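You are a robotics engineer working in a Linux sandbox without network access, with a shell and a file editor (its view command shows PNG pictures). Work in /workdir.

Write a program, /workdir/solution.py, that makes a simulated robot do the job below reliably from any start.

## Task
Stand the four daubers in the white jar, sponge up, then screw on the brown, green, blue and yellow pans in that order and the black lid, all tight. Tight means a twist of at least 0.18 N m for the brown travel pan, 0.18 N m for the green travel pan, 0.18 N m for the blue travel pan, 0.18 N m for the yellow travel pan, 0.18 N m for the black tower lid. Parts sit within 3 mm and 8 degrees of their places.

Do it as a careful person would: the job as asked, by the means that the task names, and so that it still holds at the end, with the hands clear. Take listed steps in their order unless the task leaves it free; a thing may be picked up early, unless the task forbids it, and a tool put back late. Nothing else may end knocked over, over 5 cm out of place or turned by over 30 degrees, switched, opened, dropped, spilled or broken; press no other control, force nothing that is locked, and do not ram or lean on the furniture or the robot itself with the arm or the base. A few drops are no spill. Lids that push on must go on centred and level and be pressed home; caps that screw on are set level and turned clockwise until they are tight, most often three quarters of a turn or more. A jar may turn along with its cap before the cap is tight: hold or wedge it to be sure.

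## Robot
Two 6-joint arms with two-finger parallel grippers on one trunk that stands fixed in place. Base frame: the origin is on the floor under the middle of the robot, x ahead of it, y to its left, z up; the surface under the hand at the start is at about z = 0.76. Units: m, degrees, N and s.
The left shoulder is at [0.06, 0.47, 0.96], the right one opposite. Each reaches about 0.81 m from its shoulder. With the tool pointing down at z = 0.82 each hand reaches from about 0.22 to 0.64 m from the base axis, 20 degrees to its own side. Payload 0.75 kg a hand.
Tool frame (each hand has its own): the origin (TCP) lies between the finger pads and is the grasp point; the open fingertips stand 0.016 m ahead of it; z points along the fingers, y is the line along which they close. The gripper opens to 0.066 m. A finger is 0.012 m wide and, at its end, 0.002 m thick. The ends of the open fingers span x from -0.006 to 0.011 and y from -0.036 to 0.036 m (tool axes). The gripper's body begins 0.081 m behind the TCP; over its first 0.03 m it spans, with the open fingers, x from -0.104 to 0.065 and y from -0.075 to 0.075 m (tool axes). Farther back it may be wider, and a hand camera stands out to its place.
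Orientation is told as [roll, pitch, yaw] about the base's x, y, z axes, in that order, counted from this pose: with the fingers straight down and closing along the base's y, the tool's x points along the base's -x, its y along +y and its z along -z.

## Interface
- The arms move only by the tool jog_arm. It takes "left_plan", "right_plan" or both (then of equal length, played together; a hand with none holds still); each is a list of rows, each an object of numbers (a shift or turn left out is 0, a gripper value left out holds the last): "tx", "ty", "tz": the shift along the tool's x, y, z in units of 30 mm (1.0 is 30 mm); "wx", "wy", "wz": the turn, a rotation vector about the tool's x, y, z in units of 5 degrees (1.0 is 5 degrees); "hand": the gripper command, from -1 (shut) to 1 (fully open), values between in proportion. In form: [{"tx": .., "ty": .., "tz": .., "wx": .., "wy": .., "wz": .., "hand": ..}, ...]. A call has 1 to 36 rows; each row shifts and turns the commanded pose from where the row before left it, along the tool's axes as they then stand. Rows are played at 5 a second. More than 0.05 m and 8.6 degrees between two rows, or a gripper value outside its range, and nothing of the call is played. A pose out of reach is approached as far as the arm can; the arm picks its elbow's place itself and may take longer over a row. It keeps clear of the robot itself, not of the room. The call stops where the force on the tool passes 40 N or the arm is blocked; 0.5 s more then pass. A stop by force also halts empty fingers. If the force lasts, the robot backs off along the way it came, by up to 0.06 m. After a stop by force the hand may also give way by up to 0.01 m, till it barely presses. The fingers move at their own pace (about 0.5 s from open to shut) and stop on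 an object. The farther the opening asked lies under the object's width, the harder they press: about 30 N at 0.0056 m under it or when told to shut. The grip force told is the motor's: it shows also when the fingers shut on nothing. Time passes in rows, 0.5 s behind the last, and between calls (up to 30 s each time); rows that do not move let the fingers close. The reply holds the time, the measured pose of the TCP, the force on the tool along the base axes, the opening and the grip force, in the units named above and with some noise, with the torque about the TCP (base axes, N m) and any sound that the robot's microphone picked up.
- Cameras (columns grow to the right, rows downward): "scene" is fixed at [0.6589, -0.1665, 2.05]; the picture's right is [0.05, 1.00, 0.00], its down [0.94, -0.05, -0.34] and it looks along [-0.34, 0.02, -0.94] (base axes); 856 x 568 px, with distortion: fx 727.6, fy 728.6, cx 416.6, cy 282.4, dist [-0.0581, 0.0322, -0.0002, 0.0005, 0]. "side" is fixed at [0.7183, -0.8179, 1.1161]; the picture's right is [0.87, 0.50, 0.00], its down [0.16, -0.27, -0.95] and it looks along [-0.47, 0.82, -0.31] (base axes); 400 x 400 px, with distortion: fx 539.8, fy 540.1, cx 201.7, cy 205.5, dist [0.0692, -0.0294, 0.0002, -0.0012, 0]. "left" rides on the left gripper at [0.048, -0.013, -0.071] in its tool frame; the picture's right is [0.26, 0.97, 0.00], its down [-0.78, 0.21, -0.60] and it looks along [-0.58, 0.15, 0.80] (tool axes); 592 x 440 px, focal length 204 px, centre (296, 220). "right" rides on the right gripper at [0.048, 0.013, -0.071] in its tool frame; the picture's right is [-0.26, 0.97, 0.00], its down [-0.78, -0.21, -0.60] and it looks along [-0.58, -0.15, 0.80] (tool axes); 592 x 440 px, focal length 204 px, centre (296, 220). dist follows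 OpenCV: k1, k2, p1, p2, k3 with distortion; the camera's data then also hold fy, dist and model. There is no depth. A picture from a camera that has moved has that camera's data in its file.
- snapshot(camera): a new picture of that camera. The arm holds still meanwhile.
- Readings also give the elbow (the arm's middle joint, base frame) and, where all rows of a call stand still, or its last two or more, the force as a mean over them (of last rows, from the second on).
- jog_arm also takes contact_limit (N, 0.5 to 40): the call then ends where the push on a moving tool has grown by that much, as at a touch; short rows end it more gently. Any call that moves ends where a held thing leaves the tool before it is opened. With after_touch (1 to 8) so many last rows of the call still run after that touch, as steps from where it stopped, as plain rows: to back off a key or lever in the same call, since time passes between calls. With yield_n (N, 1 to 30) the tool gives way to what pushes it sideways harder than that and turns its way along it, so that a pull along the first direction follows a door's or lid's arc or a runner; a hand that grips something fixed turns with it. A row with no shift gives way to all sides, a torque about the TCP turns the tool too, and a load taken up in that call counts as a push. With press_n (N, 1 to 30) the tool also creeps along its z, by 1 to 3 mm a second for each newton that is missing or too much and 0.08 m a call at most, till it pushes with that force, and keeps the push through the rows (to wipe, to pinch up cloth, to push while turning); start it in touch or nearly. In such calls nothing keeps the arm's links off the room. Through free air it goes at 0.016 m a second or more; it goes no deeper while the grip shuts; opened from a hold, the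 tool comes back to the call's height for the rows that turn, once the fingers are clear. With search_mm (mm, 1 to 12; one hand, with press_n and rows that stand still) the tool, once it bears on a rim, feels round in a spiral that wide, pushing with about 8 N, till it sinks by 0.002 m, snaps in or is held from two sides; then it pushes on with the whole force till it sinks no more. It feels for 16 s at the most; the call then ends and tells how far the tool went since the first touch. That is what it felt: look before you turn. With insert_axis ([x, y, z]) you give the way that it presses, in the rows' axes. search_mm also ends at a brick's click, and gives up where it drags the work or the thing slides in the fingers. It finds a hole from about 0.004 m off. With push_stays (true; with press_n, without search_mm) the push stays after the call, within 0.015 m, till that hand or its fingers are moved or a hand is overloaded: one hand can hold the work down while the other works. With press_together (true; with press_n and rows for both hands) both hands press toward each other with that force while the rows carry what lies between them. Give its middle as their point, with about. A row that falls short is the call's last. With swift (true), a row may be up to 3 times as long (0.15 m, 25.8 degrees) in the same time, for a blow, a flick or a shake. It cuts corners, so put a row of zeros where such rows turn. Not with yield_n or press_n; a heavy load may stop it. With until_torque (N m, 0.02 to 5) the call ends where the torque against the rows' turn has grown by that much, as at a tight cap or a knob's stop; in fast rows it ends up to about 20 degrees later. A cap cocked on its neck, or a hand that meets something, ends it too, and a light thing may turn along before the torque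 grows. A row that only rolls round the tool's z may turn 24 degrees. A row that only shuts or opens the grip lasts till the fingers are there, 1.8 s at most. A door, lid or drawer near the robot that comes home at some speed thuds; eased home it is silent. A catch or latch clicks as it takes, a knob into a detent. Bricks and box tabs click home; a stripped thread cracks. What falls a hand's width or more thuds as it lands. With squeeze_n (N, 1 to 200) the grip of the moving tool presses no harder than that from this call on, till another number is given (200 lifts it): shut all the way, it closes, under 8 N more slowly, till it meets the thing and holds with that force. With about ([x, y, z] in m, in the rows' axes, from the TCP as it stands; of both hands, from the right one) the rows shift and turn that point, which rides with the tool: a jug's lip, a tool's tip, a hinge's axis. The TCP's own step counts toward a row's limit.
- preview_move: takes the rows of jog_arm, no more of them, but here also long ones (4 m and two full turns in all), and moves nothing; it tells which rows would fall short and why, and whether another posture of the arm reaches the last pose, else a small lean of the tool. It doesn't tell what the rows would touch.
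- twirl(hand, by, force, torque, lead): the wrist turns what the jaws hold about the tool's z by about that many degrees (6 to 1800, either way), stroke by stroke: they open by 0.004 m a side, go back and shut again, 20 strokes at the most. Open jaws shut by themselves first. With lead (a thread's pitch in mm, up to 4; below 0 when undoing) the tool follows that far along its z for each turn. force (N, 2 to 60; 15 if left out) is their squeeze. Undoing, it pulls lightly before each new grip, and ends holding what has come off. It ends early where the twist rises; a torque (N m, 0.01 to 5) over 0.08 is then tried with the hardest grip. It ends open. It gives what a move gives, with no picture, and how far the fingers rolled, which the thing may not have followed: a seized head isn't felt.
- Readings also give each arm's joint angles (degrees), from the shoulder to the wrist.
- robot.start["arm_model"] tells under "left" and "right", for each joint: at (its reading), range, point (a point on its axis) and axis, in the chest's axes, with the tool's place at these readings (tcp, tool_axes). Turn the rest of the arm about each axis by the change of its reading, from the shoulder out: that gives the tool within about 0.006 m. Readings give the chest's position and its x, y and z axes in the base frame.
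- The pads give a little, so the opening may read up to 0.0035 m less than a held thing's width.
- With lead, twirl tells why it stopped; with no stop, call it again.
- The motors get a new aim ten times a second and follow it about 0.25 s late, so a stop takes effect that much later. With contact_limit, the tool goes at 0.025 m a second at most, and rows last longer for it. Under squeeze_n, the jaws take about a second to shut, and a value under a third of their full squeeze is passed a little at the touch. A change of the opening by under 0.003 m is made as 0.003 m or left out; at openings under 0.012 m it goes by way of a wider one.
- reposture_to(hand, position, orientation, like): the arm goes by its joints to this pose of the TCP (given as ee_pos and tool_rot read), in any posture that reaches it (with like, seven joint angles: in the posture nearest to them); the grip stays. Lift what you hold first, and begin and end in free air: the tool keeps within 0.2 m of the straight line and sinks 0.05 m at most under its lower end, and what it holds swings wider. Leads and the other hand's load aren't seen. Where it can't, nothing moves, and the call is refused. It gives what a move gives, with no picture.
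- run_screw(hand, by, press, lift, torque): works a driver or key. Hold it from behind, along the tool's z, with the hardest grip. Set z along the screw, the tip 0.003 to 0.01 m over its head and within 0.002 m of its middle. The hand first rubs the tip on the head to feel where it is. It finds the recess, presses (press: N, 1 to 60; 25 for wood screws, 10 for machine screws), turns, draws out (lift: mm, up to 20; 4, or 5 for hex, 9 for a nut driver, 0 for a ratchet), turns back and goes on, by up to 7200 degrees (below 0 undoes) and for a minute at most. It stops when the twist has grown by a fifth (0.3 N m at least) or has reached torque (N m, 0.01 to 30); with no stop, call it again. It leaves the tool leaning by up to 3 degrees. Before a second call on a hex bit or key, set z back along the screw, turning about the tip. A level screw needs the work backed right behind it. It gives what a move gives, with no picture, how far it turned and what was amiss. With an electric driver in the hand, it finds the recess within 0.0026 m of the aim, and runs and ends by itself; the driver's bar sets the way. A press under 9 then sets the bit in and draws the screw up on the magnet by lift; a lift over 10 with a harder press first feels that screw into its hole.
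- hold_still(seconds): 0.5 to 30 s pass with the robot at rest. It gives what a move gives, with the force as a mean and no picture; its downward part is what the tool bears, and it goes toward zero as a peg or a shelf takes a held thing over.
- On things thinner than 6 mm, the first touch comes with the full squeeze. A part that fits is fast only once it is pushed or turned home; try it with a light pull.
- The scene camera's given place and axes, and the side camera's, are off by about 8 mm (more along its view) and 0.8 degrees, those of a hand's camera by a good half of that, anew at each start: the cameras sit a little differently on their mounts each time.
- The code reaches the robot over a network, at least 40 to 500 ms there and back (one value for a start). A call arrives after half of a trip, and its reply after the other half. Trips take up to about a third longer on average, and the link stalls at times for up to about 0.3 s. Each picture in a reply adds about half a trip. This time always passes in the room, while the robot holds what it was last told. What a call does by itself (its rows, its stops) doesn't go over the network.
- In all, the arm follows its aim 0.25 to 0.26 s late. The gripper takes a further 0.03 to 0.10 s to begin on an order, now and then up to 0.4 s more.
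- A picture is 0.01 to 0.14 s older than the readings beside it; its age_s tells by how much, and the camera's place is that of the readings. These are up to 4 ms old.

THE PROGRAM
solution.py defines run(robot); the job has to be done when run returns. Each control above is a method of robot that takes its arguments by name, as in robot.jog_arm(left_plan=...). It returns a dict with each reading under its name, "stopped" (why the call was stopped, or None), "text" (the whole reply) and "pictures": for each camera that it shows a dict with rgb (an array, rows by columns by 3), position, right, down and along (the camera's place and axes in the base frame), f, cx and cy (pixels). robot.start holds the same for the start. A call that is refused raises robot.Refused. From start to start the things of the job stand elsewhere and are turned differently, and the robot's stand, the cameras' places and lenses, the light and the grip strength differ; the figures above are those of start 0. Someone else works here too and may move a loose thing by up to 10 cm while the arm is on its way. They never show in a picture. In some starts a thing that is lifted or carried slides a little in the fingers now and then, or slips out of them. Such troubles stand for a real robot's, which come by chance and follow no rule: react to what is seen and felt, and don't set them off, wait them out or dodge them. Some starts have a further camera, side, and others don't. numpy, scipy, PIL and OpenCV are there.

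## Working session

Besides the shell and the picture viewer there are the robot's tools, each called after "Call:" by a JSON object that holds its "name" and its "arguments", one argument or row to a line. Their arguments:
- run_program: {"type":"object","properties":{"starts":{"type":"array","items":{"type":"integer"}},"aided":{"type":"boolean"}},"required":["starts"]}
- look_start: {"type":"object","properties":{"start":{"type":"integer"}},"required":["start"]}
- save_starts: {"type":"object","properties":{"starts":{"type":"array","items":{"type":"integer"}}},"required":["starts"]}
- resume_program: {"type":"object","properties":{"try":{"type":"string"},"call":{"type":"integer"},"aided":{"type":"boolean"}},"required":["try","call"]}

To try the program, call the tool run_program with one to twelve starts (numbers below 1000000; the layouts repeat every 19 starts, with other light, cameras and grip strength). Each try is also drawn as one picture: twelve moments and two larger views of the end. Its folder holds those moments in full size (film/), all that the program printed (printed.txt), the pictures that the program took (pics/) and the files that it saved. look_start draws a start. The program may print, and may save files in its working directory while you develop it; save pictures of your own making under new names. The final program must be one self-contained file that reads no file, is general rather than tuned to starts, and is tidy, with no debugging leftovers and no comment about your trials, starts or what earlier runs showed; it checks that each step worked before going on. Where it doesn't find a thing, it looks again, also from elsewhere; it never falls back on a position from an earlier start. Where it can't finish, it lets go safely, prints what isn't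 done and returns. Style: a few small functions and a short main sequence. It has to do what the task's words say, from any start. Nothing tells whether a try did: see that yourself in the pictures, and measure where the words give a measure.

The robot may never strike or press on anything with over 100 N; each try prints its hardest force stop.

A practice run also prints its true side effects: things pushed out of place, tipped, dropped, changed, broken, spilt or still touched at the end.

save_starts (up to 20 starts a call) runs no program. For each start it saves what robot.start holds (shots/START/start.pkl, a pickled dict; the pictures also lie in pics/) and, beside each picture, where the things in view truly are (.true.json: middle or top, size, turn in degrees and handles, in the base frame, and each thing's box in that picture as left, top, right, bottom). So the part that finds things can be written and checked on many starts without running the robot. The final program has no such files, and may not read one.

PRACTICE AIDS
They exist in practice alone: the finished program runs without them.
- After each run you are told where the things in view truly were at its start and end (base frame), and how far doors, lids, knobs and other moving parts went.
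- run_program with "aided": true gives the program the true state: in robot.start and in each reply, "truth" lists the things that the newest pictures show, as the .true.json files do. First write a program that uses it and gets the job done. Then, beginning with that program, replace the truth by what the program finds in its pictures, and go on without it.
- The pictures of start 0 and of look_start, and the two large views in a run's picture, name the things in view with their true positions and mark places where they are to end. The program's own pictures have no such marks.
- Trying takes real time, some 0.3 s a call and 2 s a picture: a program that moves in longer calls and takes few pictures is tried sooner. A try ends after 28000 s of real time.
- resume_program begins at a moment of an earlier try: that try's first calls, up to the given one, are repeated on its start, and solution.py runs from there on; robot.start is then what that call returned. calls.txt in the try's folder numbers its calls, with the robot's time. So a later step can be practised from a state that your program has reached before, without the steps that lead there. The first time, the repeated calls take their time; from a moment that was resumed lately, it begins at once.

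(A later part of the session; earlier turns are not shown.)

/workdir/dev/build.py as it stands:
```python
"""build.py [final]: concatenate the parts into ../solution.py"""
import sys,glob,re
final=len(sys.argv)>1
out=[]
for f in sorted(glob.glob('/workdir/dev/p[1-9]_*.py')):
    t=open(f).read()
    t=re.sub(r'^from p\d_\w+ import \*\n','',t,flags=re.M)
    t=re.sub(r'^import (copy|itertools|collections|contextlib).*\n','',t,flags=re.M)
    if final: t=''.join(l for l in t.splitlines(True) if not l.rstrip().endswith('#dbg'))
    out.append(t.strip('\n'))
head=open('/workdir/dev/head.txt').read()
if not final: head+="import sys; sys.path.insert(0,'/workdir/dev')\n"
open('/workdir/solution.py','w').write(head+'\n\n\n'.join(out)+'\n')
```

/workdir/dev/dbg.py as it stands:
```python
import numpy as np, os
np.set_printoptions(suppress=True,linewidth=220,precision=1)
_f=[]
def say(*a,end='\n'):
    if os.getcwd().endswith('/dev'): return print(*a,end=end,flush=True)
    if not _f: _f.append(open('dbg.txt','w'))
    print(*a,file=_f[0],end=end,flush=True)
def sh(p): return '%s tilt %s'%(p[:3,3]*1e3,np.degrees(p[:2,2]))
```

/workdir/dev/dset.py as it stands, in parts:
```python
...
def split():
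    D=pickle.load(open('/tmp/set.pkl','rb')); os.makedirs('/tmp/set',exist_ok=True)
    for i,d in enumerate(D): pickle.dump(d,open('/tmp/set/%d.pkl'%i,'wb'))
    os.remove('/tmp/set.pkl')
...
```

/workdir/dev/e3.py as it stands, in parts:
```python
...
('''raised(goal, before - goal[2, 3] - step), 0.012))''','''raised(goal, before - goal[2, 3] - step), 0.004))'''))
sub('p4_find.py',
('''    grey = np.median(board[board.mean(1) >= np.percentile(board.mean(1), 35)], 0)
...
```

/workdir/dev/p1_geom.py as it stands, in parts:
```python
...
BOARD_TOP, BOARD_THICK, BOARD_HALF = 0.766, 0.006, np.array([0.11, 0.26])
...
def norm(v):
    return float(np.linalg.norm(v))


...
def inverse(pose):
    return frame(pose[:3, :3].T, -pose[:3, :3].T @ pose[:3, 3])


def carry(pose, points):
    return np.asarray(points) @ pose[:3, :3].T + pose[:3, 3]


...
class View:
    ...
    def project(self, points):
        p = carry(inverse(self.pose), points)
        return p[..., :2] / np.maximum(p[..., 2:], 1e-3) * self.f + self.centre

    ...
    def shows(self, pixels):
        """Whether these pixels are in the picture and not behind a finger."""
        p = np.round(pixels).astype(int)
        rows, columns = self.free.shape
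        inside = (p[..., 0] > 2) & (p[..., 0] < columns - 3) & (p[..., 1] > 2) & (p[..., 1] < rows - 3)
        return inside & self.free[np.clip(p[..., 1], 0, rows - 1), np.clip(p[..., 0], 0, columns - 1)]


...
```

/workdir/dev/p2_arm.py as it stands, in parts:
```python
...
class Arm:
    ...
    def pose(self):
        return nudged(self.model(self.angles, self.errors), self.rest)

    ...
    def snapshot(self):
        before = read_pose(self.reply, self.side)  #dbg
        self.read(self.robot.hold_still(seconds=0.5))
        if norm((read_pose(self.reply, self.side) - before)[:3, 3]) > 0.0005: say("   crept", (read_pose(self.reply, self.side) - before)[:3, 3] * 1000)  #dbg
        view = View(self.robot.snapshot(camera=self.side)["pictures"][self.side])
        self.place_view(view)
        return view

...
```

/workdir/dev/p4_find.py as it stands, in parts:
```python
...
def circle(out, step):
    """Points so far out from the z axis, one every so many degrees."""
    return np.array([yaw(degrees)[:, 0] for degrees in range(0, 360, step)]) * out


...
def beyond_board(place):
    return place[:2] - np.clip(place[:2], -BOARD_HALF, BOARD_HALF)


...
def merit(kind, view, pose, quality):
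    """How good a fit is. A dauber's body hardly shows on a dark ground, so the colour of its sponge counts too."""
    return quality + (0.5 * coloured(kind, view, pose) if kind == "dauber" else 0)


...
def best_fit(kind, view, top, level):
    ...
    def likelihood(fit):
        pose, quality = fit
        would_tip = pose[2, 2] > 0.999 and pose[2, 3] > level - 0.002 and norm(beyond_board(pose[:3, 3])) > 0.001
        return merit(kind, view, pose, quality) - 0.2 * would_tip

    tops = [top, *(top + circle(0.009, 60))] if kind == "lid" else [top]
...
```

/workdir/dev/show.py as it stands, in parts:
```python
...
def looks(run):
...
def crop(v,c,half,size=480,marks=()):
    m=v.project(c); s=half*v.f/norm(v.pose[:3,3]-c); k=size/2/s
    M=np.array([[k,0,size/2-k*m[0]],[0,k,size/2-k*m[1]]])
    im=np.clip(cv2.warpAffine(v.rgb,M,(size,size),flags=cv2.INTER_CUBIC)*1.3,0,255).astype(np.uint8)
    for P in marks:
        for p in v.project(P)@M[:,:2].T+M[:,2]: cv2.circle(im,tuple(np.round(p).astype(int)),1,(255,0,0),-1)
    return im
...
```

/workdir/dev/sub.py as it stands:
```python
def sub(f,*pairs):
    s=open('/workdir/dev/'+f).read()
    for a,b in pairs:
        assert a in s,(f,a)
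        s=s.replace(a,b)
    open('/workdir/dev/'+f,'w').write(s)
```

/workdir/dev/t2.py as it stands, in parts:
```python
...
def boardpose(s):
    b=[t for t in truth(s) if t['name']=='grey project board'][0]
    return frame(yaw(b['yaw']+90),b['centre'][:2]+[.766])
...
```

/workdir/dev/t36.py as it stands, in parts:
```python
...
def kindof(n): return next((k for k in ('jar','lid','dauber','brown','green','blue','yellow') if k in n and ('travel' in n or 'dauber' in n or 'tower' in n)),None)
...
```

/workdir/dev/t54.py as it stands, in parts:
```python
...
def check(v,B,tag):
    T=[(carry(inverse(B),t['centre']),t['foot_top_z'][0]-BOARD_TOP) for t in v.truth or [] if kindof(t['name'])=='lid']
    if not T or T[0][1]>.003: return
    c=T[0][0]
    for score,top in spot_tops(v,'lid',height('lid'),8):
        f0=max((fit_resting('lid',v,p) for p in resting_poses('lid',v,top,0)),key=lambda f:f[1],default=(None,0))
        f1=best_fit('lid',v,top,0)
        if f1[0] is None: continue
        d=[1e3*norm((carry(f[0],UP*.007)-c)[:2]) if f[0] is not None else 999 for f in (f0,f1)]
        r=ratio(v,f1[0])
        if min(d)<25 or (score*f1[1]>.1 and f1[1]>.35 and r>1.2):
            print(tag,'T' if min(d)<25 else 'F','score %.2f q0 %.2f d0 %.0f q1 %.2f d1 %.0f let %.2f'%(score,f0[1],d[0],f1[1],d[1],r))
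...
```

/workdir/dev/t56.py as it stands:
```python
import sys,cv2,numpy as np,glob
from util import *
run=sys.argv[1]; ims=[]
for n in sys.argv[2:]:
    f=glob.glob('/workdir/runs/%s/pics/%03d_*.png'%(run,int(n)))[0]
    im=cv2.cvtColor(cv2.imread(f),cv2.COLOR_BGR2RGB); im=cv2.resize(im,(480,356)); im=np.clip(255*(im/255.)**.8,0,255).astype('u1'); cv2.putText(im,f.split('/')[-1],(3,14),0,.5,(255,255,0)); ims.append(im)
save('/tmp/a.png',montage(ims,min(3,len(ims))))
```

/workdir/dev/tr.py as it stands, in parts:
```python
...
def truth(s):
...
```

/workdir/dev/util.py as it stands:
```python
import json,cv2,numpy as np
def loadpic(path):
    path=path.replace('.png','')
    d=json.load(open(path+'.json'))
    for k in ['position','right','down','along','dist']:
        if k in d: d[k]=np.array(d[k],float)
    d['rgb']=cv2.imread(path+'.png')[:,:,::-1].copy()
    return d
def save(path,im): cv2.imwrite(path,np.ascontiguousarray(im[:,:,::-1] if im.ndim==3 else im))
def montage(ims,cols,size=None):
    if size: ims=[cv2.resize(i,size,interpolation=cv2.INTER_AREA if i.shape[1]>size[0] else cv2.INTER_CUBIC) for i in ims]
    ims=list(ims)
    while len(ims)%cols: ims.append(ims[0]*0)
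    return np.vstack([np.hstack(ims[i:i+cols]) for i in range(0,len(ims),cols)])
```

```bash
cd /workdir/dev; sed -i 's/(copy|itertools|collections|contextlib)/(copy|itertools|collections|contextlib|functools)/' build.py; cat head.txt; ls ../runs/050_start214/pics | grep png | sed -n '151,175p' | tr '\n' ' '; sed -n '770,812p' ../runs/050_start214/calls.txt | cut -c1-150
```

```text
"""Stand four daubers in a jar, then screw four pans and a lid onto it, all tight.

The right hand builds. The left hand holds the jar while a cap is tightened, and hands over what lies out of the
right one's reach. The grid on the board tells where each camera truly is.
"""
import collections
import contextlib
import copy
import itertools

741_right.png 745_left.png 750_right.png 753_left.png 776_right.png 785_right.png 791_scene.png 795_right.png 800_right.png 805_right.png 810_right.png 815_right.png 825_right.png 829_right.png 834_right.png 839_right.png 846_scene.png 849_right.png 852_right.png 855_right.png 858_right.png 862_left.png 865_left.png 868_left.png 870_scene.png 770 1405.0 s hold_still
771 1405.1 s snapshot
772 1407.2 s jog_arm
773 1409.0 s jog_arm
774 1410.1 s hold_still
775 1410.3 s snapshot
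776 1412.3 s jog_arm
777 1414.5 s jog_arm
778 1416.8 s jog_arm
779 1417.9 s hold_still
780 1418.0 s snapshot
781 1420.3 s jog_arm
782 1422.2 s jog_arm
783 1425.5 s jog_arm
784 1427.1 s jog_arm
785 1429.4 s jog_arm
786 1435.2 s jog_arm
787 1435.3 s snapshot
788 1438.3 s jog_arm
789 1439.5 s hold_still
790 1439.7 s snapshot
791 1442.5 s jog_arm
792 1443.6 s hold_still
793 1443.7 s snapshot
794 1446.6 s jog_arm
795 1447.8 s hold_still
796 1447.9 s snapshot
797 1450.6 s jog_arm
798 1451.8 s hold_still
799 1451.9 s snapshot
800 1455.6 s jog_arm
801 1459.1 s jog_arm
802 1460.2 s hold_still
803 1460.3 s snapshot
804 1463.0 s jog_arm
805 1464.1 s hold_still
806 1464.2 s snapshot
807 1467.2 s jog_arm
808 1468.4 s hold_still
809 1468.5 s snapshot
810 1473.1 s jog_arm
811 1473.2 s snapshot
812 1475.9 s jog_arm
```

```bash
cd /workdir/dev; sed -i 's/^import itertools/import functools\nimport itertools/' head.txt; sed -n '812,850p' ../runs/050_start214/calls.txt | tr '\n' ';'; python t56.py 050_start214 791 795 800 805 810 815 825 829 834 839 846 849
```

```text
812 1475.9 s jog_arm;813 1477.1 s hold_still;814 1477.2 s snapshot;815 1480.0 s jog_arm;816 1481.2 s hold_still;817 1481.3 s snapshot;818 1484.2 s jog_arm;819 1485.3 s hold_still;820 1485.4 s snapshot;821 1488.2 s jog_arm;822 1489.3 s hold_still;823 1489.5 s snapshot;824 1493.2 s jog_arm;825 1496.7 s jog_arm;826 1497.8 s hold_still;827 1497.9 s snapshot;828 1500.7 s jog_arm;829 1501.8 s hold_still;830 1502.0 s snapshot;831 1505.0 s jog_arm;832 1506.2 s hold_still;833 1506.3 s snapshot;834 1510.9 s jog_arm;835 1511.2 s snapshot;836 1514.3 s jog_arm;837 1515.4 s hold_still;838 1515.5 s snapshot;839 1518.3 s jog_arm;840 1519.5 s hold_still;841 1519.6 s snapshot;842 1522.6 s jog_arm;843 1523.7 s hold_still;844 1523.9 s snapshot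;845 1526.6 s jog_arm;846 1527.7 s hold_still;847 1527.8 s snapshot;848 1531.7 s jog_arm;849 1535.1 s jog_arm;850 1536.2 s hold_still;
```

View /tmp/a.png

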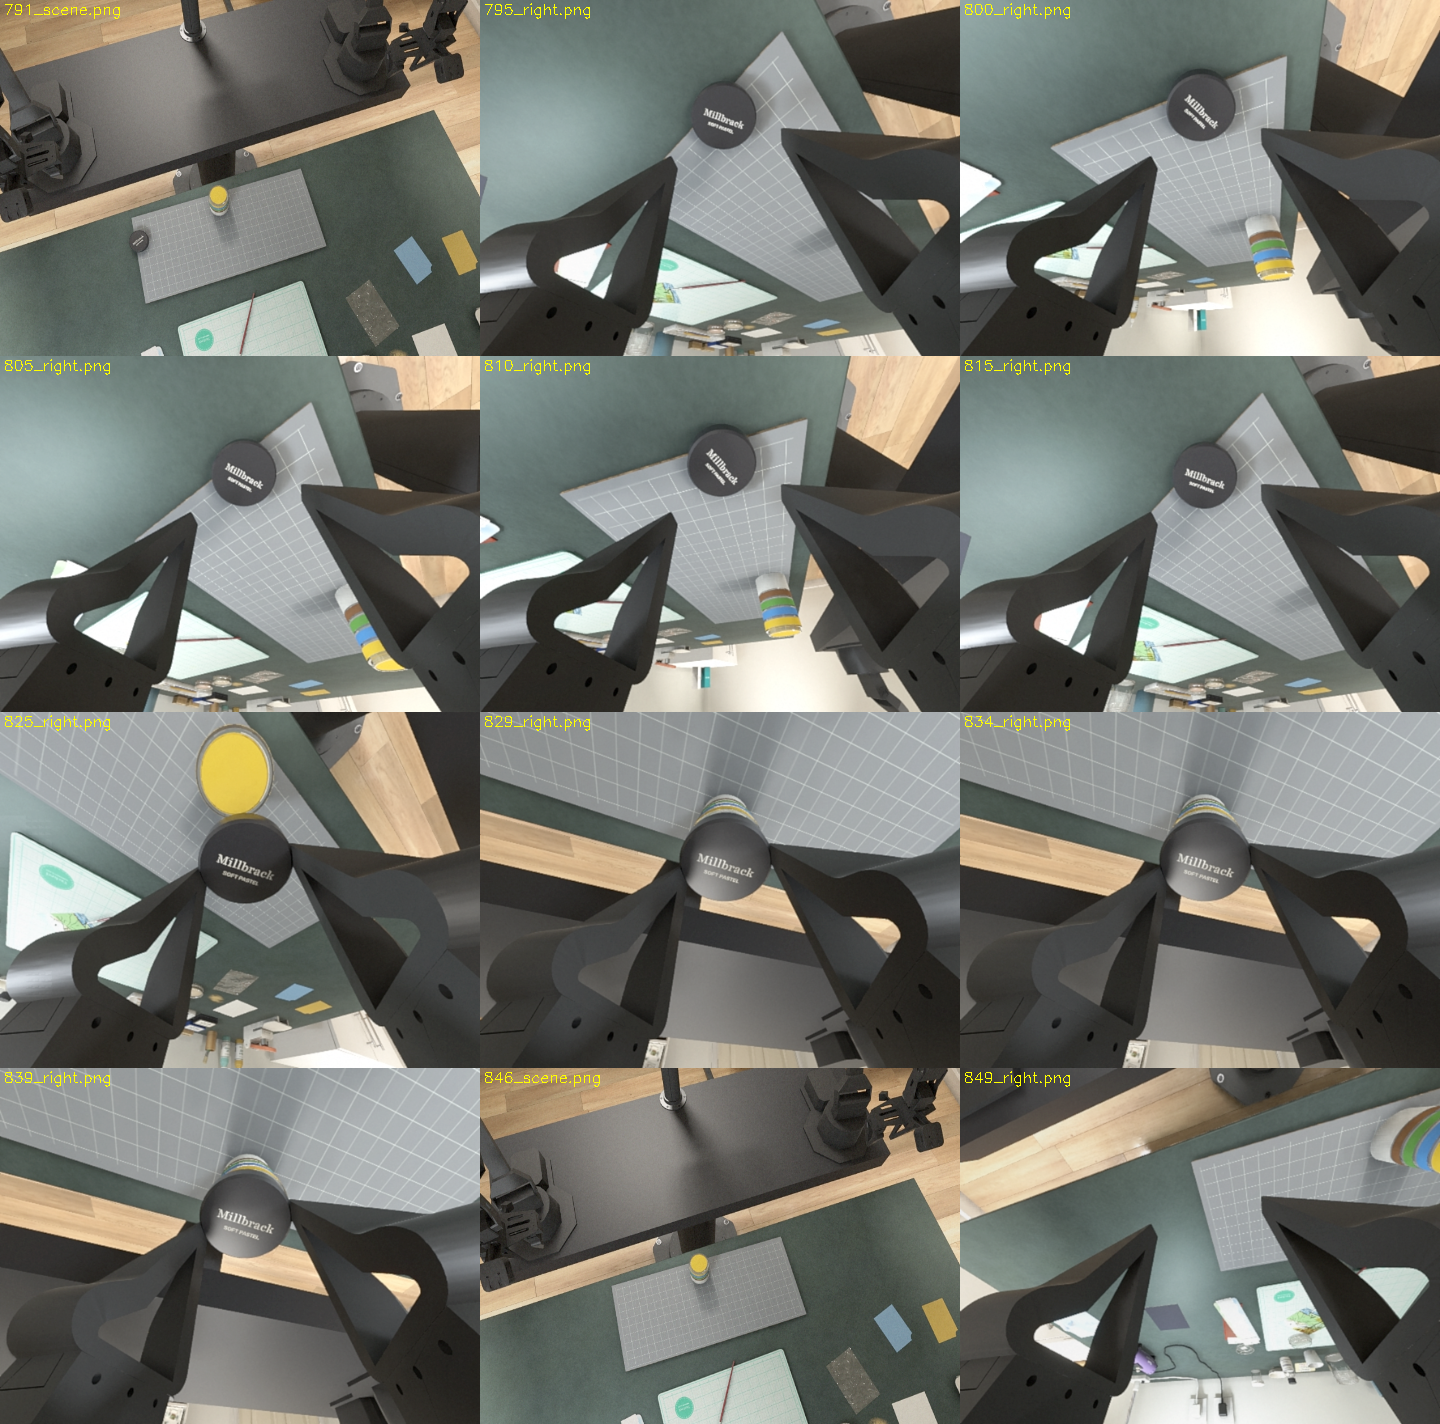

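```bash
cd /workdir/runs/050_start214; python - <<'E'
import glob,os
L=[l.split() for l in open('calls.txt') if l.split() and l.split()[0].isdigit()]
S=[l for l in L if l[-1]=='snapshot']; P=sorted((int(os.path.basename(f).split('_')[0]),os.path.basename(f)) for f in glob.glob('pics/*.png')); P=[p for p in P if p[0]>0]
print(len(S),len(P),len(L))
for s,p in zip(S,P):
    if 785<p[0]<850: print(s,p)
E
head -5 calls.txt; ls film
```

```text
214 214 1098
['733', '1335.6', 's', 'snapshot'] (791, '791_scene.png')
['737', '1342.8', 's', 'snapshot'] (795, '795_right.png')
['742', '1351.6', 's', 'snapshot'] (800, '800_right.png')
['747', '1360.0', 's', 'snapshot'] (805, '805_right.png')
['752', '1368.7', 's', 'snapshot'] (810, '810_right.png')
['757', '1377.4', 's', 'snapshot'] (815, '815_right.png')
['767', '1395.7', 's', 'snapshot'] (825, '825_right.png')
['771', '1405.1', 's', 'snapshot'] (829, '829_right.png')
['775', '1410.3', 's', 'snapshot'] (834, '834_right.png')
['780', '1418.0', 's', 'snapshot'] (839, '839_right.png')
['787', '1435.3', 's', 'snapshot'] (846, '846_scene.png')
['790', '1439.7', 's', 'snapshot'] (849, '849_right.png')
1 3.6 s jog_arm
2 7.5 s jog_arm
3 7.6 s snapshot
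4 13.2 s jog_arm
5 14.4 s hold_still
00_0s.png
01_66s.png
02_176s.png
03_326s.png
04_534s.png
05_771s.png
06_1029s.png
07_1435s.png
08_1549s.png
09_1663s.png
10_1814s.png
11_1927s.png
```

```bash
cd /workdir; cat > solution.py <<'E'
def run(robot):
    s=robot.start
    print(s.get('text','')[:900])
    import cv2
    for c in ('right','side'):
        try: robot.snapshot(camera=c)
        except Exception as e: print(e)
E
```

```text
(no output)
```

Call:
{"name": "resume_program", "arguments": {
  "try": "050_start214",
  "call": 781
}}

```text
start 214: the program ran to its end; ended at 1421 s after 2 calls; force stops 0; side effects: tower lid is still touched; picture: runs/055_start214/film.png
truly, at the start (base frame, m): white dauber jar middle [0.314, -0.07, 0.783], turned 158.0 degrees; dauber middle [0.338, -0.216, 0.78], turned 93.0 degrees; dauber middle [0.421, 0.176, 0.78], turned 102.0 degrees; dauber middle [0.277, -0.269, 0.78], turned 160.0 degrees; dauber middle [0.51, -0.248, 0.767], turned 90.0 degrees; brown travel pan middle [0.471, -0.316, 0.775], turned -121.0 degrees; green travel pan middle [0.437, -0.043, 0.775], turned -31.0 degrees; blue travel pan middle [0.423, -0.182, 0.775], turned -112.0 degrees; yellow travel pan middle [0.301, 0.112, 0.775], turned -48.0 degrees; black tower lid middle [0.335, -0.311, 0.773], turned 113.0 degrees; grey project board middle [0.386, -0.065, 0.763], turned -92.0 degrees; fine red paintbrush middle [0.624, -0.091, 0.768], turned -33.0 degrees
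truly, at the end (base frame, m): white dauber jar middle [0.312, -0.067, 0.783], turned 137.0 degrees; dauber middle [0.326, -0.067, 0.784], turned 88.0 degrees; dauber middle [0.297, -0.066, 0.784], turned -167.0 degrees; dauber middle [0.312, -0.052, 0.784], turned 160.0 degrees; brown travel pan middle [0.312, -0.067, 0.805], turned 69.0 degrees; green travel pan middle [0.312, -0.067, 0.819], turned 141.0 degrees; blue travel pan middle [0.312, -0.067, 0.833], turned 124.0 degrees; yellow travel pan middle [0.312, -0.067, 0.847], turned 25.0 degrees; black tower lid middle [0.311, -0.066, 0.876], turned -93.0 degrees; grey project board middle [0.385, -0.065, 0.763], turned -92.0 degrees; fine red paintbrush middle [0.624, -0.091, 0.768], turned -33.0 degrees
t: 1420.3
left_ee_pos: [0.2244, 0.44, 1.0266]
left_tool_rot: [-4.6, 0.9, 4.1]
left_contact_force: [0.0, 0.4, -0.1]
left_moment: [0.01, -0.01, -0.02]
left_gripper_width: 0.066
left_gripper_force: 0.1
left_joint angles: [4.8, -37.0, 0.0, 128.8, 4.7, 88.4, 8.7]
left_elbow: [-0.072, 0.481, 1.2361]
right_ee_pos: [0.3082, -0.0643, 0.8921]
right_tool_rot: [0.8, 2.3, -149.3]
right_contact_force: [-1.2, -0.9, -1.3]
right_moment: [0.01, -0.02, -0.04]
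right_gripper_width: 0.0518
right_gripper_force: 32.3
right_joint angles: [59.3, 27.2, 0.0, 83.9, -2.0, 67.3, -150.7]
right_elbow: [0.1571, -0.307, 1.1999]
right joints allow a turn about the tool's z of: [320.0, -20.0]
chest position: [0.0001, 0.0, 0.9599]
chest axes: [[1.0, 0.0, 0.0], [0.0, 1.0, 0.0], [0.0, 0.0, 1.0]]
```

Call:
{"name": "resume_program", "arguments": {
  "try": "050_start214",
  "call": 783
}}

```text
start 214: the program ran to its end; ended at 1429 s after 2 calls; force stops 0; side effects: tower lid is still touched; picture: runs/056_start214/film.png
truly, at the start (base frame, m): white dauber jar middle [0.314, -0.07, 0.783], turned 158.0 degrees; dauber middle [0.338, -0.216, 0.78], turned 93.0 degrees; dauber middle [0.421, 0.176, 0.78], turned 102.0 degrees; dauber middle [0.277, -0.269, 0.78], turned 160.0 degrees; dauber middle [0.51, -0.248, 0.767], turned 90.0 degrees; brown travel pan middle [0.471, -0.316, 0.775], turned -121.0 degrees; green travel pan middle [0.437, -0.043, 0.775], turned -31.0 degrees; blue travel pan middle [0.423, -0.182, 0.775], turned -112.0 degrees; yellow travel pan middle [0.301, 0.112, 0.775], turned -48.0 degrees; black tower lid middle [0.335, -0.311, 0.773], turned 113.0 degrees; grey project board middle [0.386, -0.065, 0.763], turned -92.0 degrees; fine red paintbrush middle [0.624, -0.091, 0.768], turned -33.0 degrees
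truly, at the end (base frame, m): white dauber jar middle [0.312, -0.067, 0.783], turned 137.0 degrees; brown travel pan middle [0.312, -0.067, 0.805], turned 69.0 degrees; green travel pan middle [0.312, -0.067, 0.819], turned 141.0 degrees; blue travel pan middle [0.312, -0.067, 0.833], turned 124.0 degrees; yellow travel pan middle [0.312, -0.067, 0.847], turned 25.0 degrees; black tower lid middle [0.335, -0.033, 0.9], turned 112.0 degrees; grey project board middle [0.385, -0.065, 0.763], turned -92.0 degrees; fine red paintbrush middle [0.624, -0.091, 0.768], turned -33.0 degrees; glass craft mat middle [0.74, -0.083, 0.762], turned -90.0 degrees
t: 1428.5
left_ee_pos: [0.2244, 0.4399, 1.0266]
left_tool_rot: [-4.6, 0.9, 4.1]
left_contact_force: [0.0, 0.4, -0.1]
left_moment: [0.01, -0.01, -0.01]
left_gripper_width: 0.066
left_gripper_force: 0.1
left_joint angles: [4.8, -36.9, 0.0, 128.8, 4.7, 88.4, 8.8]
left_elbow: [-0.072, 0.481, 1.2361]
right_ee_pos: [0.3352, -0.0287, 0.9157]
right_tool_rot: [-0.8, -0.1, 55.5]
right_contact_force: [-0.6, -0.7, -1.0]
right_moment: [0.01, -0.02, 0.05]
right_gripper_width: 0.0518
right_gripper_force: 32.3
right_joint angles: [58.4, 36.0, 0.0, 64.0, -0.8, 80.0, 2.9]
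right_elbow: [0.1781, -0.279, 1.1679]
right joints allow a turn about the tool's z of: [170.0, -170.0]
chest position: [0.0001, 0.0, 0.9599]
chest axes: [[1.0, 0.0, 0.0], [0.0, 1.0, 0.0], [0.0, 0.0, 1.0]]
```

```bash
cd /workdir/dev; python build.py final
```

```text
(no output)
```

```bash
cd /workdir/dev; python build.py final; python check_final.py; wc -l ../solution.py; ls ../runs | tail -6; echo; grep -l "left the tool" ../runs/*/printed.txt | while read f; do d=${f%/*}; echo "${d##*/}: $(grep -c 'left the tool' $f) $(tail -1 $f | cut -c1-90)"; done; echo; ls -d ../runs/0{3[2-9],4*,5*}_* | wc -l; cat ../runs/0{3[7-9],4*,50}_*/printed.txt | grep Trouble | sed 's/row [0-9]*/row N/' | cut -c1-90 | sort | uniq -c | sort -rn
```

```text
lines 1672 long [] left []
unused [] []
undefined set()
1672 ../solution.py
050_start217
050_start218
050_start223
051_start215
055_start214
056_start214

016_start1: 1 Mz 0.0 0.02 yaw -45.3 [-8.7, -75.1, -77.6] None []      rel 214.0 low 138.0 4 [ 27.8 -47.5
034_start0: 1 The daubers are in the jar, and the pans and the lid are on and tight.
038_start24: 1 The daubers are in the jar, and the pans and the lid are on and tight.
043_start58: 1 The daubers are in the jar, and the pans and the lid are on and tight.
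044_start204: 2 The daubers are in the jar, and the pans and the lid are on and tight.
049_start204: 1 The daubers are in the jar, and the pans and the lid are on and tight.
050_start214: 1 Not done: 0 daubers are not in the jar; not on and tight: lid.
050_start217: 1 The daubers are in the jar, and the pans and the lid are on and tight.

88
     25 Trouble: the dauber is not where it was
     15 Trouble: the jar was not found
     14 Trouble: no loose dauber was found
     13 Trouble: no loose lid was found
      5 Trouble: the brown has slipped in the fingers
      5 Trouble: stopped in row N (right hand): the held thing left the tool; the commanded pose i
      4 Trouble: the green has slipped in the fingers
      3 Trouble: the yellow has slipped in the fingers
      3 Trouble: the dauber has slipped in the fingers
      3 Trouble: the brown does not go onto the neck
      3 Trouble: no loose yellow was found
      2 Trouble: there is no way to move the dauber
      2 Trouble: the brown is held askew
      2 Trouble: stopped in row N (left hand): the held thing left the tool; the commanded pose is
      2 Trouble: something is in the way under the dauber
      2 <run_path>.Trouble: the jar is not where it was
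      2     raise Trouble("the %s is not where it was" % part.kind)
      1 Trouble: the lid is not where it was
      1 Trouble: the jar is not where it was
      1 Trouble: the jar has been moved
      1 Trouble: stopped in row N (right hand): the force on the tool passed its limit at 40 N (th
      1 Trouble: something is in the way under the jar
      1 Trouble: something is in the way under the green
```

```bash
cd /workdir/dev; python - <<'E'
import os; from tr import truth; import t2, numpy as np
from t36 import kindof
from p1_geom import *
seen=set()
for s in sorted(map(int,os.listdir('/workdir/shots')),key=lambda s:(s%19,s)):
    B=t2.boardpose(s)
    for t in truth(s):
        k=kindof(t['name'])
        if k and k!='dauber':
            c=carry(inverse(B),t['centre']); gap=(np.abs(c[:2])-BOARD_HALF).max()
            key=(s%19,k,t['tilt'])
            if (gap>-.015 or t['tilt']>1) and key not in seen: seen.add(key); print(s%19,s,k,'gap %.1f'%(gap*1e3),'tilt',t['tilt'],'z %.1f'%(c[2]*1e3),end=' | ')
E
echo; grep -h "seen lid" ../runs/04[2-9]_*/dbg.txt | awk '{print}' | cut -c1-100 | grep -v "tilt \[ *-\?0\.[0-9]* \+-\?0\.[0-9]* *\]" | head -40
```

```text
0 0 lid gap 2.7 tilt 12 z 7.0 | 1 1 blue gap -10.1 tilt 0 z 9.0 | 2 2 yellow gap 17.0 tilt 8 z 7.0 | 3 3 brown gap 9.0 tilt 10 z 8.0 | 3 3 yellow gap -7.0 tilt 0 z 9.0 | 4 4 lid gap 16.8 tilt 8 z 5.0 | 4 3006 blue gap -14.7 tilt 0 z 9.0 | 5 5 brown gap -12.1 tilt 11 z 9.0 | 5 5 lid gap -12.4 tilt 0 z 7.0 | 6 6 brown gap -9.2 tilt 12 z 9.0 | 6 6 blue gap -0.0 tilt 0 z 9.0 | 6 6 lid gap 10.0 tilt 10 z 5.0 | 7 7 lid gap 16.7 tilt 8 z 5.0 | 8 8 brown gap -11.7 tilt 0 z 9.0 | 9 9 brown gap -7.7 tilt 0 z 9.0 | 10 10 yellow gap -11.0 tilt 0 z 9.0 | 11 11 brown gap 20.1 tilt 8 z 7.0 | 11 11 blue gap -12.3 tilt 0 z 9.0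 | 12 12 jar gap 6.0 tilt 12 z 16.0 | 12 12 brown gap -1.0 tilt 0 z 9.0 | 12 12 blue gap 5.0 tilt 9 z 8.0 | 12 12 lid gap -9.0 tilt 0 z 7.0 | 13 13 blue gap 3.0 tilt 12 z 9.0 | 13 13 lid gap -12.0 tilt 0 z 7.0 | 14 14 jar gap -13.0 tilt 0 z 17.0 | 14 14 lid gap -8.0 tilt 0 z 7.0 | 15 15 blue gap -13.9 tilt 0 z 9.0 | 15 15 yellow gap -2.7 tilt 0 z 9.0 | 15 15 lid gap 2.8 tilt 12 z 7.0 | 16 16 yellow gap 5.9 tilt 11 z 9.0 | 17 17 brown gap -4.8 tilt 0 z 9.0 | 17 17 lid gap 9.3 tilt 10 z 5.0 | 18 18 brown gap 15.6 tilt 8 z 7.0 | 18 18 yellow gap 9.7 tilt 10 z 8.0 | 
   seen lid [  34.9 -254.2   -0.2] tilt [  0.4 -12.5] moved [-0.7 -0.3 -0.2]
   seen lid [  49.7 -261.    -0.7] tilt [  0.1 -11.5] moved [14.1 -7.  -0.7]
   seen lid [  49.3 -260.8   -0.2] tilt [ -1.1 -12.4] moved [-0.3  0.2  0.6]
   seen lid [ -41.  -268.9   -1.4] tilt [-0.1 -9.7] moved [-0.2  0.6  0.7]
   seen lid [ -19.  -261.2   -1.4] tilt [-0.6 -9.6] moved [-0.3  1.2 -0.2]
   seen lid [ -18.9 -262.    -0.2] tilt [  0.2 -12.2] moved [-0.8 -0.7 -0.2]
   seen lid [ -19.  -261.6   -0.2] tilt [  0.7 -12.4] moved [-0.1  0.5  0.1]
```

```bash
cd /workdir/dev; grep -h -A3 "seen brown" ../runs/04[2-9]_start24/dbg.txt ../runs/038_start25/dbg.txt ../runs/038_start24/dbg.txt | cut -c1-130; cat > t70.py <<'E'
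from show import *
ims=[]
for r,c in (('038_start25',(101,-240,9)),('043_start24',(95,-249,9))):
    V=looks(r); c=np.array(c)/1e3; k=0
    for n,v in V.items():
        if hasattr(v,'tool') and v.shows(v.project(c+circle(.027,30))).all() and norm(v.pose[:3,3]-c)<.2 and any('brown' in t['name'] and t['foot_top_z'][0]<.77 for t in v.truth):
            print(r,n,[(t['centre'],t['tilt'],t['foot_top_z']) for t in v.truth if 'brown' in t['name']])
            im=crop(v,c,.05,400); cv2.putText(im,r+':%d'%n,(3,14),0,.5,(255,255,0)); ims.append(im); k+=1
            if k>2: break
save('/tmp/a.png',montage(ims,3))
E
python t70.py
```

```text
   seen brown [  95.  -248.2   -0. ] tilt [ 0.  -0.1] moved [-0.1  0.2 -0. ]
   grip 0.0536 32.9 [ 0.3 -0.   1. ]
   load 40 [ 1.6  1.3 23.4] tilt [ 7.9 -9.2] was [ 3.3 -0.  22.5] tilt [-0.1  0.2] q 0.95
   seen jar [-69.6  -5.3   0. ] tilt [ 0. -0.] moved [ 0.8 -0.5  0. ]
--
   seen brown [ -58.9 -103.    -0.1] tilt [ 0. -0.] moved [ 0.5 -0.7 -0. ]
   grip 0.052 32.7 [-0.1 -0.   1. ]
   load 44 [ 3.7 -0.  22.8] tilt [0.3 0.4] was [ 2.9 -0.  22.5] tilt [0.2 0.1] q 0.98
   seen jar [-69.6  -5.4   0. ] tilt [ 0. -0.] moved [ 0.8 -0.6  0. ]
--
   seen brown [-70.7  -5.8  29.2] tilt [ 0. -0.] moved [-1.2 -0.5 -0.1]
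   tower [-70.7  -5.5  28.7] tilt [ 0.1 -1.3] level 29.2 q 1.00
survey bro[-71  -5] gre[50 25] blu[  42 -116] yel[-91 174] lid[ -43 -246]t12
== step 4 1 call 357 pic 55
--
   seen brown [-70.7  -5.8  29.2] tilt [ 0. -0.] moved [ 0.4 -0.9 -0. ]
   look 62 [-0.6  1.3  0.8]
   load 62 [ 2.4  0.1 23.6] tilt [0.5 0.3] was [ 2.5  0.2 23.2] tilt [ 0.6 -0.4] q 0.92
   crept [ 0.6  0.7 -0.1]
--
   seen brown [  99.8 -241.1   -0. ] tilt [ 0.1 -0.1] moved [-0.2  0.3 -0. ]
   grip 0.0538 32.7 [ 0.9 -0.2  0.6]
   load 44 [ 2.3  0.7 23.6] tilt [ 2.9 -8.5] was [ 3.9 -0.  22.1] tilt [-0.   0.2] q 0.93
TROUBLE the brown has slipped in the fingers at call 318 pic 44
--
   seen brown [14.5 44.9 -0.1] tilt [-0.  0.] moved [ 0.3  0.2 -0. ]
   grip 0.0531 32.7 [ 0.2 -0.2 -0.7]
   load 48 [ 5.3 -0.1 21.3] tilt [-12.6   0.4] was [ 5.2  0.  20.6] tilt [-12.  -0.] q 1.00
   seen brown [-1.3 29.7 -0.1] tilt [ 0.1 -0. ] moved [-1.3 -0.3 -0.1]
   grip 0.0521 33.0 [-0.3 -1.2  1.6]
   load 50 [ 2.5  0.1 23.8] tilt [ 0.9 -0.5] was [ 2.7  0.  23.1] tilt [ 0.5 -0.2] q 0.99
   seen jar [ 26.7 -59.1   0. ] tilt [-0.1 -0.1] moved [ 0.5 -0.4  0. ]
--
   seen brown [ 27.5 -57.2  29.2] tilt [ 0. -0.] moved [-0.8  0.8 -0.1]
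   tower [ 27.3 -57.2  28.5] tilt [ 0.6 -0.1] level 29.2 q 1.00
survey bro[ 26 -57] gre[ 17 196] blu[ 109 -118] yel[-82  -3] lid[  -6 -270]t10
== step 4 1 call 472 pic 66
--
   seen brown [ 27.5 -57.2  29.1] tilt [ 0. -0.] moved [ 1.  -0.2 -0.1]
   load 71 [ 1.7  0.3 22.7] tilt [ 0.8 -0.9] was [ 1.7  0.1 22.9] tilt [ 0.7 -0.6] q 0.97
   load 72 [ 1.6  0.3 22.7] tilt [ 1. -1.] was [ 1.7  0.3 22.7] tilt [ 0.8 -0.9] q 0.97
   SEAT green [-0.5  0.1  7.3] [-0.5 -1.4  1.6] [2.3 1.2 1.8] az 47
--
   seen brown [  95.  -248.2   -0. ] tilt [ 0.  -0.1] moved [ 0.   0.3 -0. ]
   grip 0.0537 33.1 [0.1 1.2 0.4]
   load 40 [ 1.4  0.7 23. ] tilt [ 5.6 -6.9] was [ 3.1  0.1 21.9] tilt [ 0.1 -0.4] q 0.94
TROUBLE the brown has slipped in the fingers at call 254 pic 40
--
   seen brown [ -59.2 -104.3   -0. ] tilt [-0. -0.] moved [ 0.6 -0.6 -0. ]
   grip 0.052 32.4 [-0.1  0.1  0.6]
   load 44 [ 3.7  0.  22. ] tilt [-0.   0.3] was [ 2.9 -0.  22.1] tilt [-0.1  0. ] q 1.00
   seen jar [-69.9  -5.7   0. ] tilt [-0.  -0.1] moved [ 0.9 -0.6  0. ]
--
   seen brown [-66.9  -2.6  29.2] tilt [ 0. -0.] moved [ 1.4  0.6 -0.1]
   tower [-67.   -2.3  28.9] tilt [ 0.4 -0.9] level 29.2 q 1.00
survey bro[-67  -2] gre[50 25] blu[  41 -116] yel[-91 174] lid[ -43 -248]
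== step 4 1 call 377 pic 60
--
   seen brown [-67.   -2.5  29.2] tilt [ 0. -0.] moved [-0.1  0.2 -0. ]
   look 73 [0.3 1.5 0.5]
   load 73 [ 2.4  0.2 22.7] tilt [ 0.5 -0.5] was [ 2.6  0.1 22. ] tilt [ 0.3 -0.1] q 1.00
   load 74 [ 2.4  0.1 22.8] tilt [ 0.5 -0.5] was [ 2.4  0.2 22.7] tilt [ 0.5 -0.5] q 1.00
038_start25 43 [([0.457, -0.272, 0.775], 12, [0.758, 0.792])]
043_start24 21 [([0.471, -0.316, 0.775], 11, [0.758, 0.791])]
043_start24 23 [([0.471, -0.316, 0.775], 11, [0.758, 0.791])]
043_start24 39 [([0.471, -0.316, 0.775], 11, [0.758, 0.791])]
```

View /tmp/a.png

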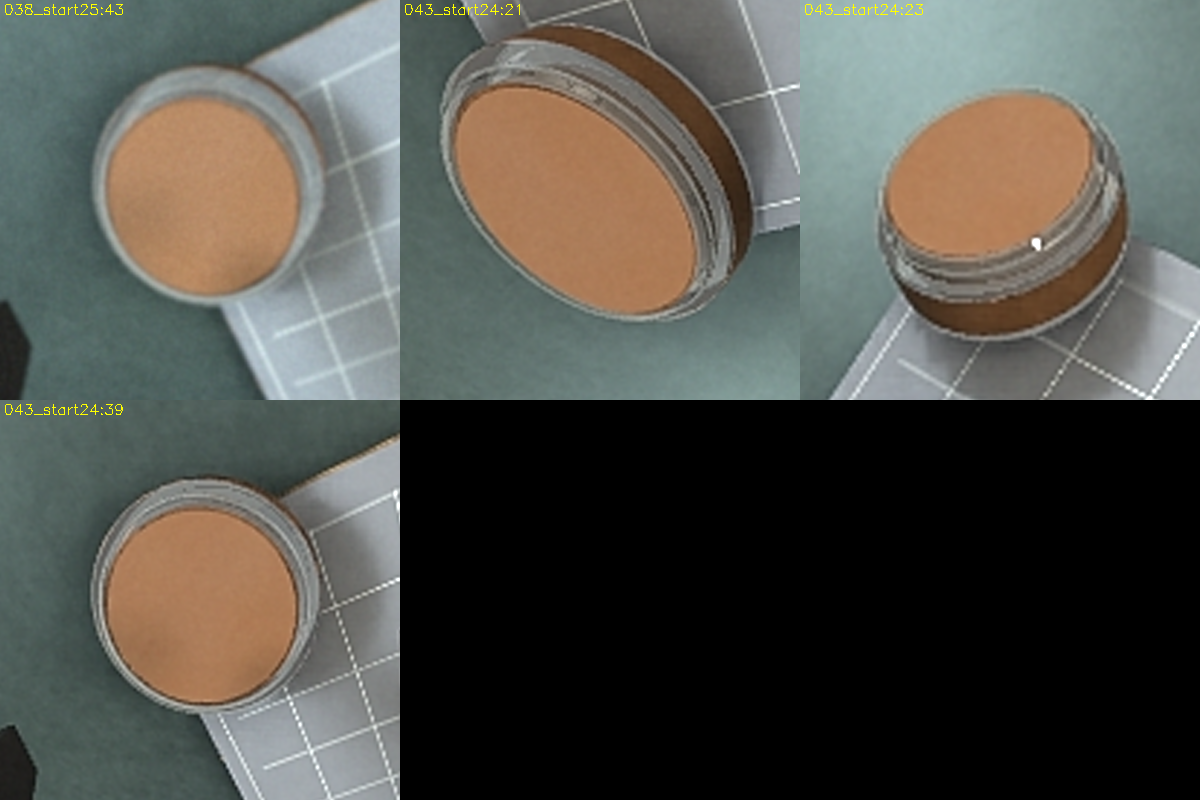

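```bash
cd /workdir/dev; python - <<'E'
from sub import sub
sub('p4_find.py',
('''        would_tip = pose[2, 2] > 0.999 and pose[2, 3] > level - 0.002 and norm(beyond_board(pose[:3, 3])) > 0.001
        return merit(kind, view, pose, quality) - 0.2 * would_tip
''','''        gap = (np.abs(pose[:2, 3]) - BOARD_HALF).max()
        would_tip = pose[2, 2] > 0.999 and pose[2, 3] > level - 0.002 and gap > 0.001
        would_settle = 0.9 < pose[2, 2] < 0.999 and gap < -0.006
        return merit(kind, view, pose, quality) - 0.2 * (would_tip or would_settle)
'''))
E
(OMP_NUM_THREADS=1 python bench.py 043_start24 051_start215 038_start25 > /tmp/b1.txt 2>&1 & OMP_NUM_THREADS=1 python bench.py 049_start204 042_start13 038_start31 038_start41 > /tmp/b2.txt 2>&1; wait); cat /tmp/b1.txt /tmp/b2.txt | cut -c1-110 | tail -70
```

```text
051_start215 9 lid MISS [  -2.7 -270.     5. ] 10 999
051_start215 25 lid MISS [  -2.7 -270.     5. ] 10 999
051_start215 35 lid MISS [  -2.7 -270.     5. ] 9 999
051_start215 51 lid MISS [  -2.7 -270.     5. ] 9 999
051_start215 67 lid MISS [  -2.7 -270.     5. ] 9 999
051_start215 77 lid MISS [  -2.7 -270.     5. ] 9 999
051_start215 87 lid MISS [  -2.7 -270.     5. ] 9 999
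051_start215 97 lid MISS [  -2.7 -270.     5. ] 9 999
[221, 213]
049_start204 25 dauber MISS [-90.   2.   7.] 90 8
049_start204 25 dauber FALSE rank 2 of 1 [103.2 160.6  14. ] 0
049_start204 114 yellow MISS [20. 79.  9.] 0 999
038_start31 1 scene jar MISS [116. 146.  16.] 12 999
038_start31 8 scene jar MISS [116. 146.  16.] 12 999
038_start31 19 dauber FALSE rank 3 of 1 [234.4 301.2   8. ] 0
038_start31 113 lid MISS [101.  59.   7.] 0 999
038_start41 26 scene lid FALSE rank 1 of 1 [-196.3  206.3    0.9] 0
038_start41 107 scene lid FALSE rank 1 of 1 [-172.1  201.7   86.1] 0
[349, 202]
```

```bash
cd /workdir/dev; python build.py final; python check_final.py; head -16 ../solution.py
```

```text
lines 1674 long [] left []
unused [] []
undefined set()
"""Stand four daubers in a jar, then screw four pans and a lid onto it, all tight.

The right hand builds. The left hand holds the jar while a cap is tightened, and hands over what lies out of the
right one's reach. The grid on the board tells where each camera truly is.
"""
import collections
import contextlib
import copy
import functools
import itertools

import cv2
import numpy as np
from scipy.optimize import least_squares
from scipy.spatial.transform import Rotation
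```

Call:
{"name": "run_program", "arguments": {
  "starts": [215,234,242]
}}

```text
start 215: the program ran to its end; ended at 395 s after 133 calls; force stops 0; side effects: none; picture: runs/057_start215/film.png
truly, at the start (base frame, m): white dauber jar middle [0.381, -0.093, 0.783], turned -44.0 degrees; dauber middle [0.222, -0.106, 0.767], turned 95.0 degrees; dauber middle [0.341, 0.098, 0.78], turned -112.0 degrees; dauber middle [0.426, 0.194, 0.78], turned -17.0 degrees; dauber middle [0.426, 0.062, 0.78], turned 127.0 degrees; brown travel pan middle [0.457, -0.272, 0.775], turned -97.0 degrees; green travel pan middle [0.364, 0.162, 0.775], turned 65.0 degrees; blue travel pan middle [0.464, -0.15, 0.775], turned 81.0 degrees; yellow travel pan middle [0.27, -0.04, 0.775], turned 58.0 degrees; black tower lid middle [0.354, -0.305, 0.771], turned 77.0 degrees; grey project board middle [0.352, -0.035, 0.763], turned -89.0 degrees; fine red paintbrush middle [0.574, -0.041, 0.768], turned -33.0 degrees; landscape card middle [0.698, -0.088, 0.767], turned -136.0 degrees; glass craft mat middle [0.69, -0.033, 0.762], turned -90.0 degrees; red rubber stamp strip middle [0.677, -0.294, 0.762], turned -99.0 degrees; cloud stencil pack middle [0.672, -0.274, 0.764], turned -81.0 degrees
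truly, at the end (base frame, m): white dauber jar middle [0.381, -0.093, 0.783], turned -44.0 degrees; dauber middle [0.222, -0.106, 0.767], turned 95.0 degrees; dauber middle [0.341, 0.098, 0.78], turned -112.0 degrees; dauber middle [0.426, 0.194, 0.78], turned -17.0 degrees; dauber middle [0.426, 0.062, 0.78], turned 127.0 degrees; brown travel pan middle [0.457, -0.272, 0.775], turned -97.0 degrees; green travel pan middle [0.364, 0.162, 0.775], turned 65.0 degrees; blue travel pan middle [0.464, -0.15, 0.775], turned 81.0 degrees; yellow travel pan middle [0.27, -0.04, 0.775], turned 58.0 degrees; black tower lid middle [0.354, -0.305, 0.771], turned 77.0 degrees; blue card offcut middle [0.565, 0.47, 0.76], turned 14.0 degrees; navy card middle [0.59, -0.47, 0.76], turned -4.0 degrees
Trouble: there is no way to move the dauber
Trouble: there is no way to move the dauber
Trouble: there is no way to move the dauber
Trouble: there is no way to move the dauber
Trouble: there is no way to move the dauber
Trouble: there is no way to move the dauber
Trouble: there is no way to move the dauber
Trouble: there is no way to move the dauber
Trouble: there is no way to move the dauber
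Trouble: there is no way to move the dauber
Trouble: there is no way to move the dauber
Trouble: there is no way to move the dauber
Trouble: there is no way to move the dauber
Trouble: there is no way to move the dauber
Trouble: there is no way to move the dauber
Trouble: there is no way to move the dauber
Not done: 4 daubers are not in the jar; not on and tight: brown, green, blue, yellow, lid.

start 234: the program ran to its end; ended at 1829 s after 848 calls; force stops 0; side effects: none; picture: runs/057_start234/film.png
truly, at the start (base frame, m): white dauber jar middle [0.381, -0.093, 0.783], turned -44.0 degrees; dauber middle [0.222, -0.106, 0.767], turned 95.0 degrees; dauber middle [0.341, 0.098, 0.78], turned -112.0 degrees; dauber middle [0.426, 0.194, 0.78], turned -17.0 degrees; dauber middle [0.426, 0.062, 0.78], turned 127.0 degrees; brown travel pan middle [0.457, -0.272, 0.775], turned -97.0 degrees; green travel pan middle [0.364, 0.162, 0.775], turned 65.0 degrees; blue travel pan middle [0.464, -0.15, 0.775], turned 81.0 degrees; yellow travel pan middle [0.27, -0.04, 0.775], turned 58.0 degrees; black tower lid middle [0.354, -0.305, 0.771], turned 77.0 degrees; grey project board middle [0.352, -0.035, 0.763], turned -89.0 degrees; fine red paintbrush middle [0.574, -0.041, 0.768], turned -33.0 degrees
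truly, at the end (base frame, m): white dauber jar middle [0.38, -0.079, 0.783], turned -41.0 degrees; dauber middle [0.395, -0.078, 0.784], turned -176.0 degrees; dauber middle [0.365, -0.078, 0.784], turned -114.0 degrees; dauber middle [0.381, -0.094, 0.784], turned -21.0 degrees; dauber middle [0.378, -0.066, 0.784], turned 155.0 degrees; brown travel pan middle [0.38, -0.079, 0.805], turned 105.0 degrees; green travel pan middle [0.38, -0.079, 0.819], turned 61.0 degrees; blue travel pan middle [0.38, -0.079, 0.833], turned -85.0 degrees; yellow travel pan middle [0.38, -0.079, 0.847], turned -77.0 degrees; black tower lid middle [0.38, -0.079, 0.858], turned -79.0 degrees
Trouble: the brown is held askew
Tight: brown, turned with 0.56 N m against 0.40 N m in the holding hand.
Tight: green, turned with 0.50 N m against 0.34 N m in the holding hand.
Tight: blue, turned with 0.57 N m against 0.41 N m in the holding hand.
Tight: yellow, turned with 0.75 N m against 0.61 N m in the holding hand.
Tight: lid, turned with 0.56 N m against 0.42 N m in the holding hand.
The daubers are in the jar, and the pans and the lid are on and tight.

start 242: the program ran to its end; ended at 1804 s after 942 calls; force stops 0; side effects: none; picture: runs/057_start242/film.png
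truly, at the start (base frame, m): white dauber jar middle [0.502, 0.044, 0.783], turned -80.0 degrees; dauber middle [0.533, 0.124, 0.774], turned -85.0 degrees; dauber middle [0.275, -0.082, 0.767], turned -89.0 degrees; dauber middle [0.275, 0.011, 0.767], turned -89.0 degrees; dauber middle [0.322, -0.047, 0.78], turned -41.0 degrees; brown travel pan middle [0.457, -0.292, 0.775], turned 151.0 degrees; green travel pan middle [0.467, 0.176, 0.775], turned 49.0 degrees; blue travel pan middle [0.342, -0.15, 0.775], turned 29.0 degrees; yellow travel pan middle [0.424, 0.03, 0.775], turned -164.0 degrees; black tower lid middle [0.507, -0.082, 0.773], turned -87.0 degrees; grey project board middle [0.405, -0.05, 0.763], turned -90.0 degrees; fine red paintbrush middle [0.624, -0.041, 0.768], turned -33.0 degrees
truly, at the end (base frame, m): white dauber jar middle [0.363, -0.084, 0.783], turned -103.0 degrees; dauber middle [0.351, -0.093, 0.784], turned -141.0 degrees; dauber middle [0.356, -0.071, 0.784], turned -125.0 degrees; dauber middle [0.37, -0.097, 0.784], turned 177.0 degrees; dauber middle [0.373, -0.077, 0.784], turned -117.0 degrees; brown travel pan middle [0.363, -0.084, 0.805], turned 21.0 degrees; green travel pan middle [0.363, -0.084, 0.819], turned -125.0 degrees; blue travel pan middle [0.363, -0.084, 0.833], turned -111.0 degrees; yellow travel pan middle [0.363, -0.084, 0.847], turned 68.0 degrees; black tower lid middle [0.363, -0.084, 0.858], turned -175.0 degrees
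Trouble: the brown has slipped in the fingers
Tight: brown, turned with 0.54 N m against 0.43 N m in the holding hand.
Trouble: stopped in row 6 (right hand): the held thing left the tool; the commanded pose is now the measured one
Tight: green, turned with 0.65 N m against 0.46 N m in the holding hand.
Tight: blue, turned with 0.73 N m against 0.53 N m in the holding hand.
Tight: yellow, turned with 0.68 N m against 0.53 N m in the holding hand.
Tight: lid, turned with 0.53 N m against 0.43 N m in the holding hand.
The daubers are in the jar, and the pans and the lid are on and tight.
```

```bash
cd /workdir/dev; cat > hook.py <<'E'
import pickle
_mp=move_part
def move_part(job,part,cost):
    d={a.side:{k:v for k,v in a.__dict__.items() if k in('base','mount','errors','rest','angles')} for a in (job.left,job.right)}
    pickle.dump((d,tuple(job.tower),[tuple(p) for p in job.loose],job.robot.start),open('state.pkl','wb'))
    return _mp(job,part,cost)
E
python build.py
```

```text
(no output)
```

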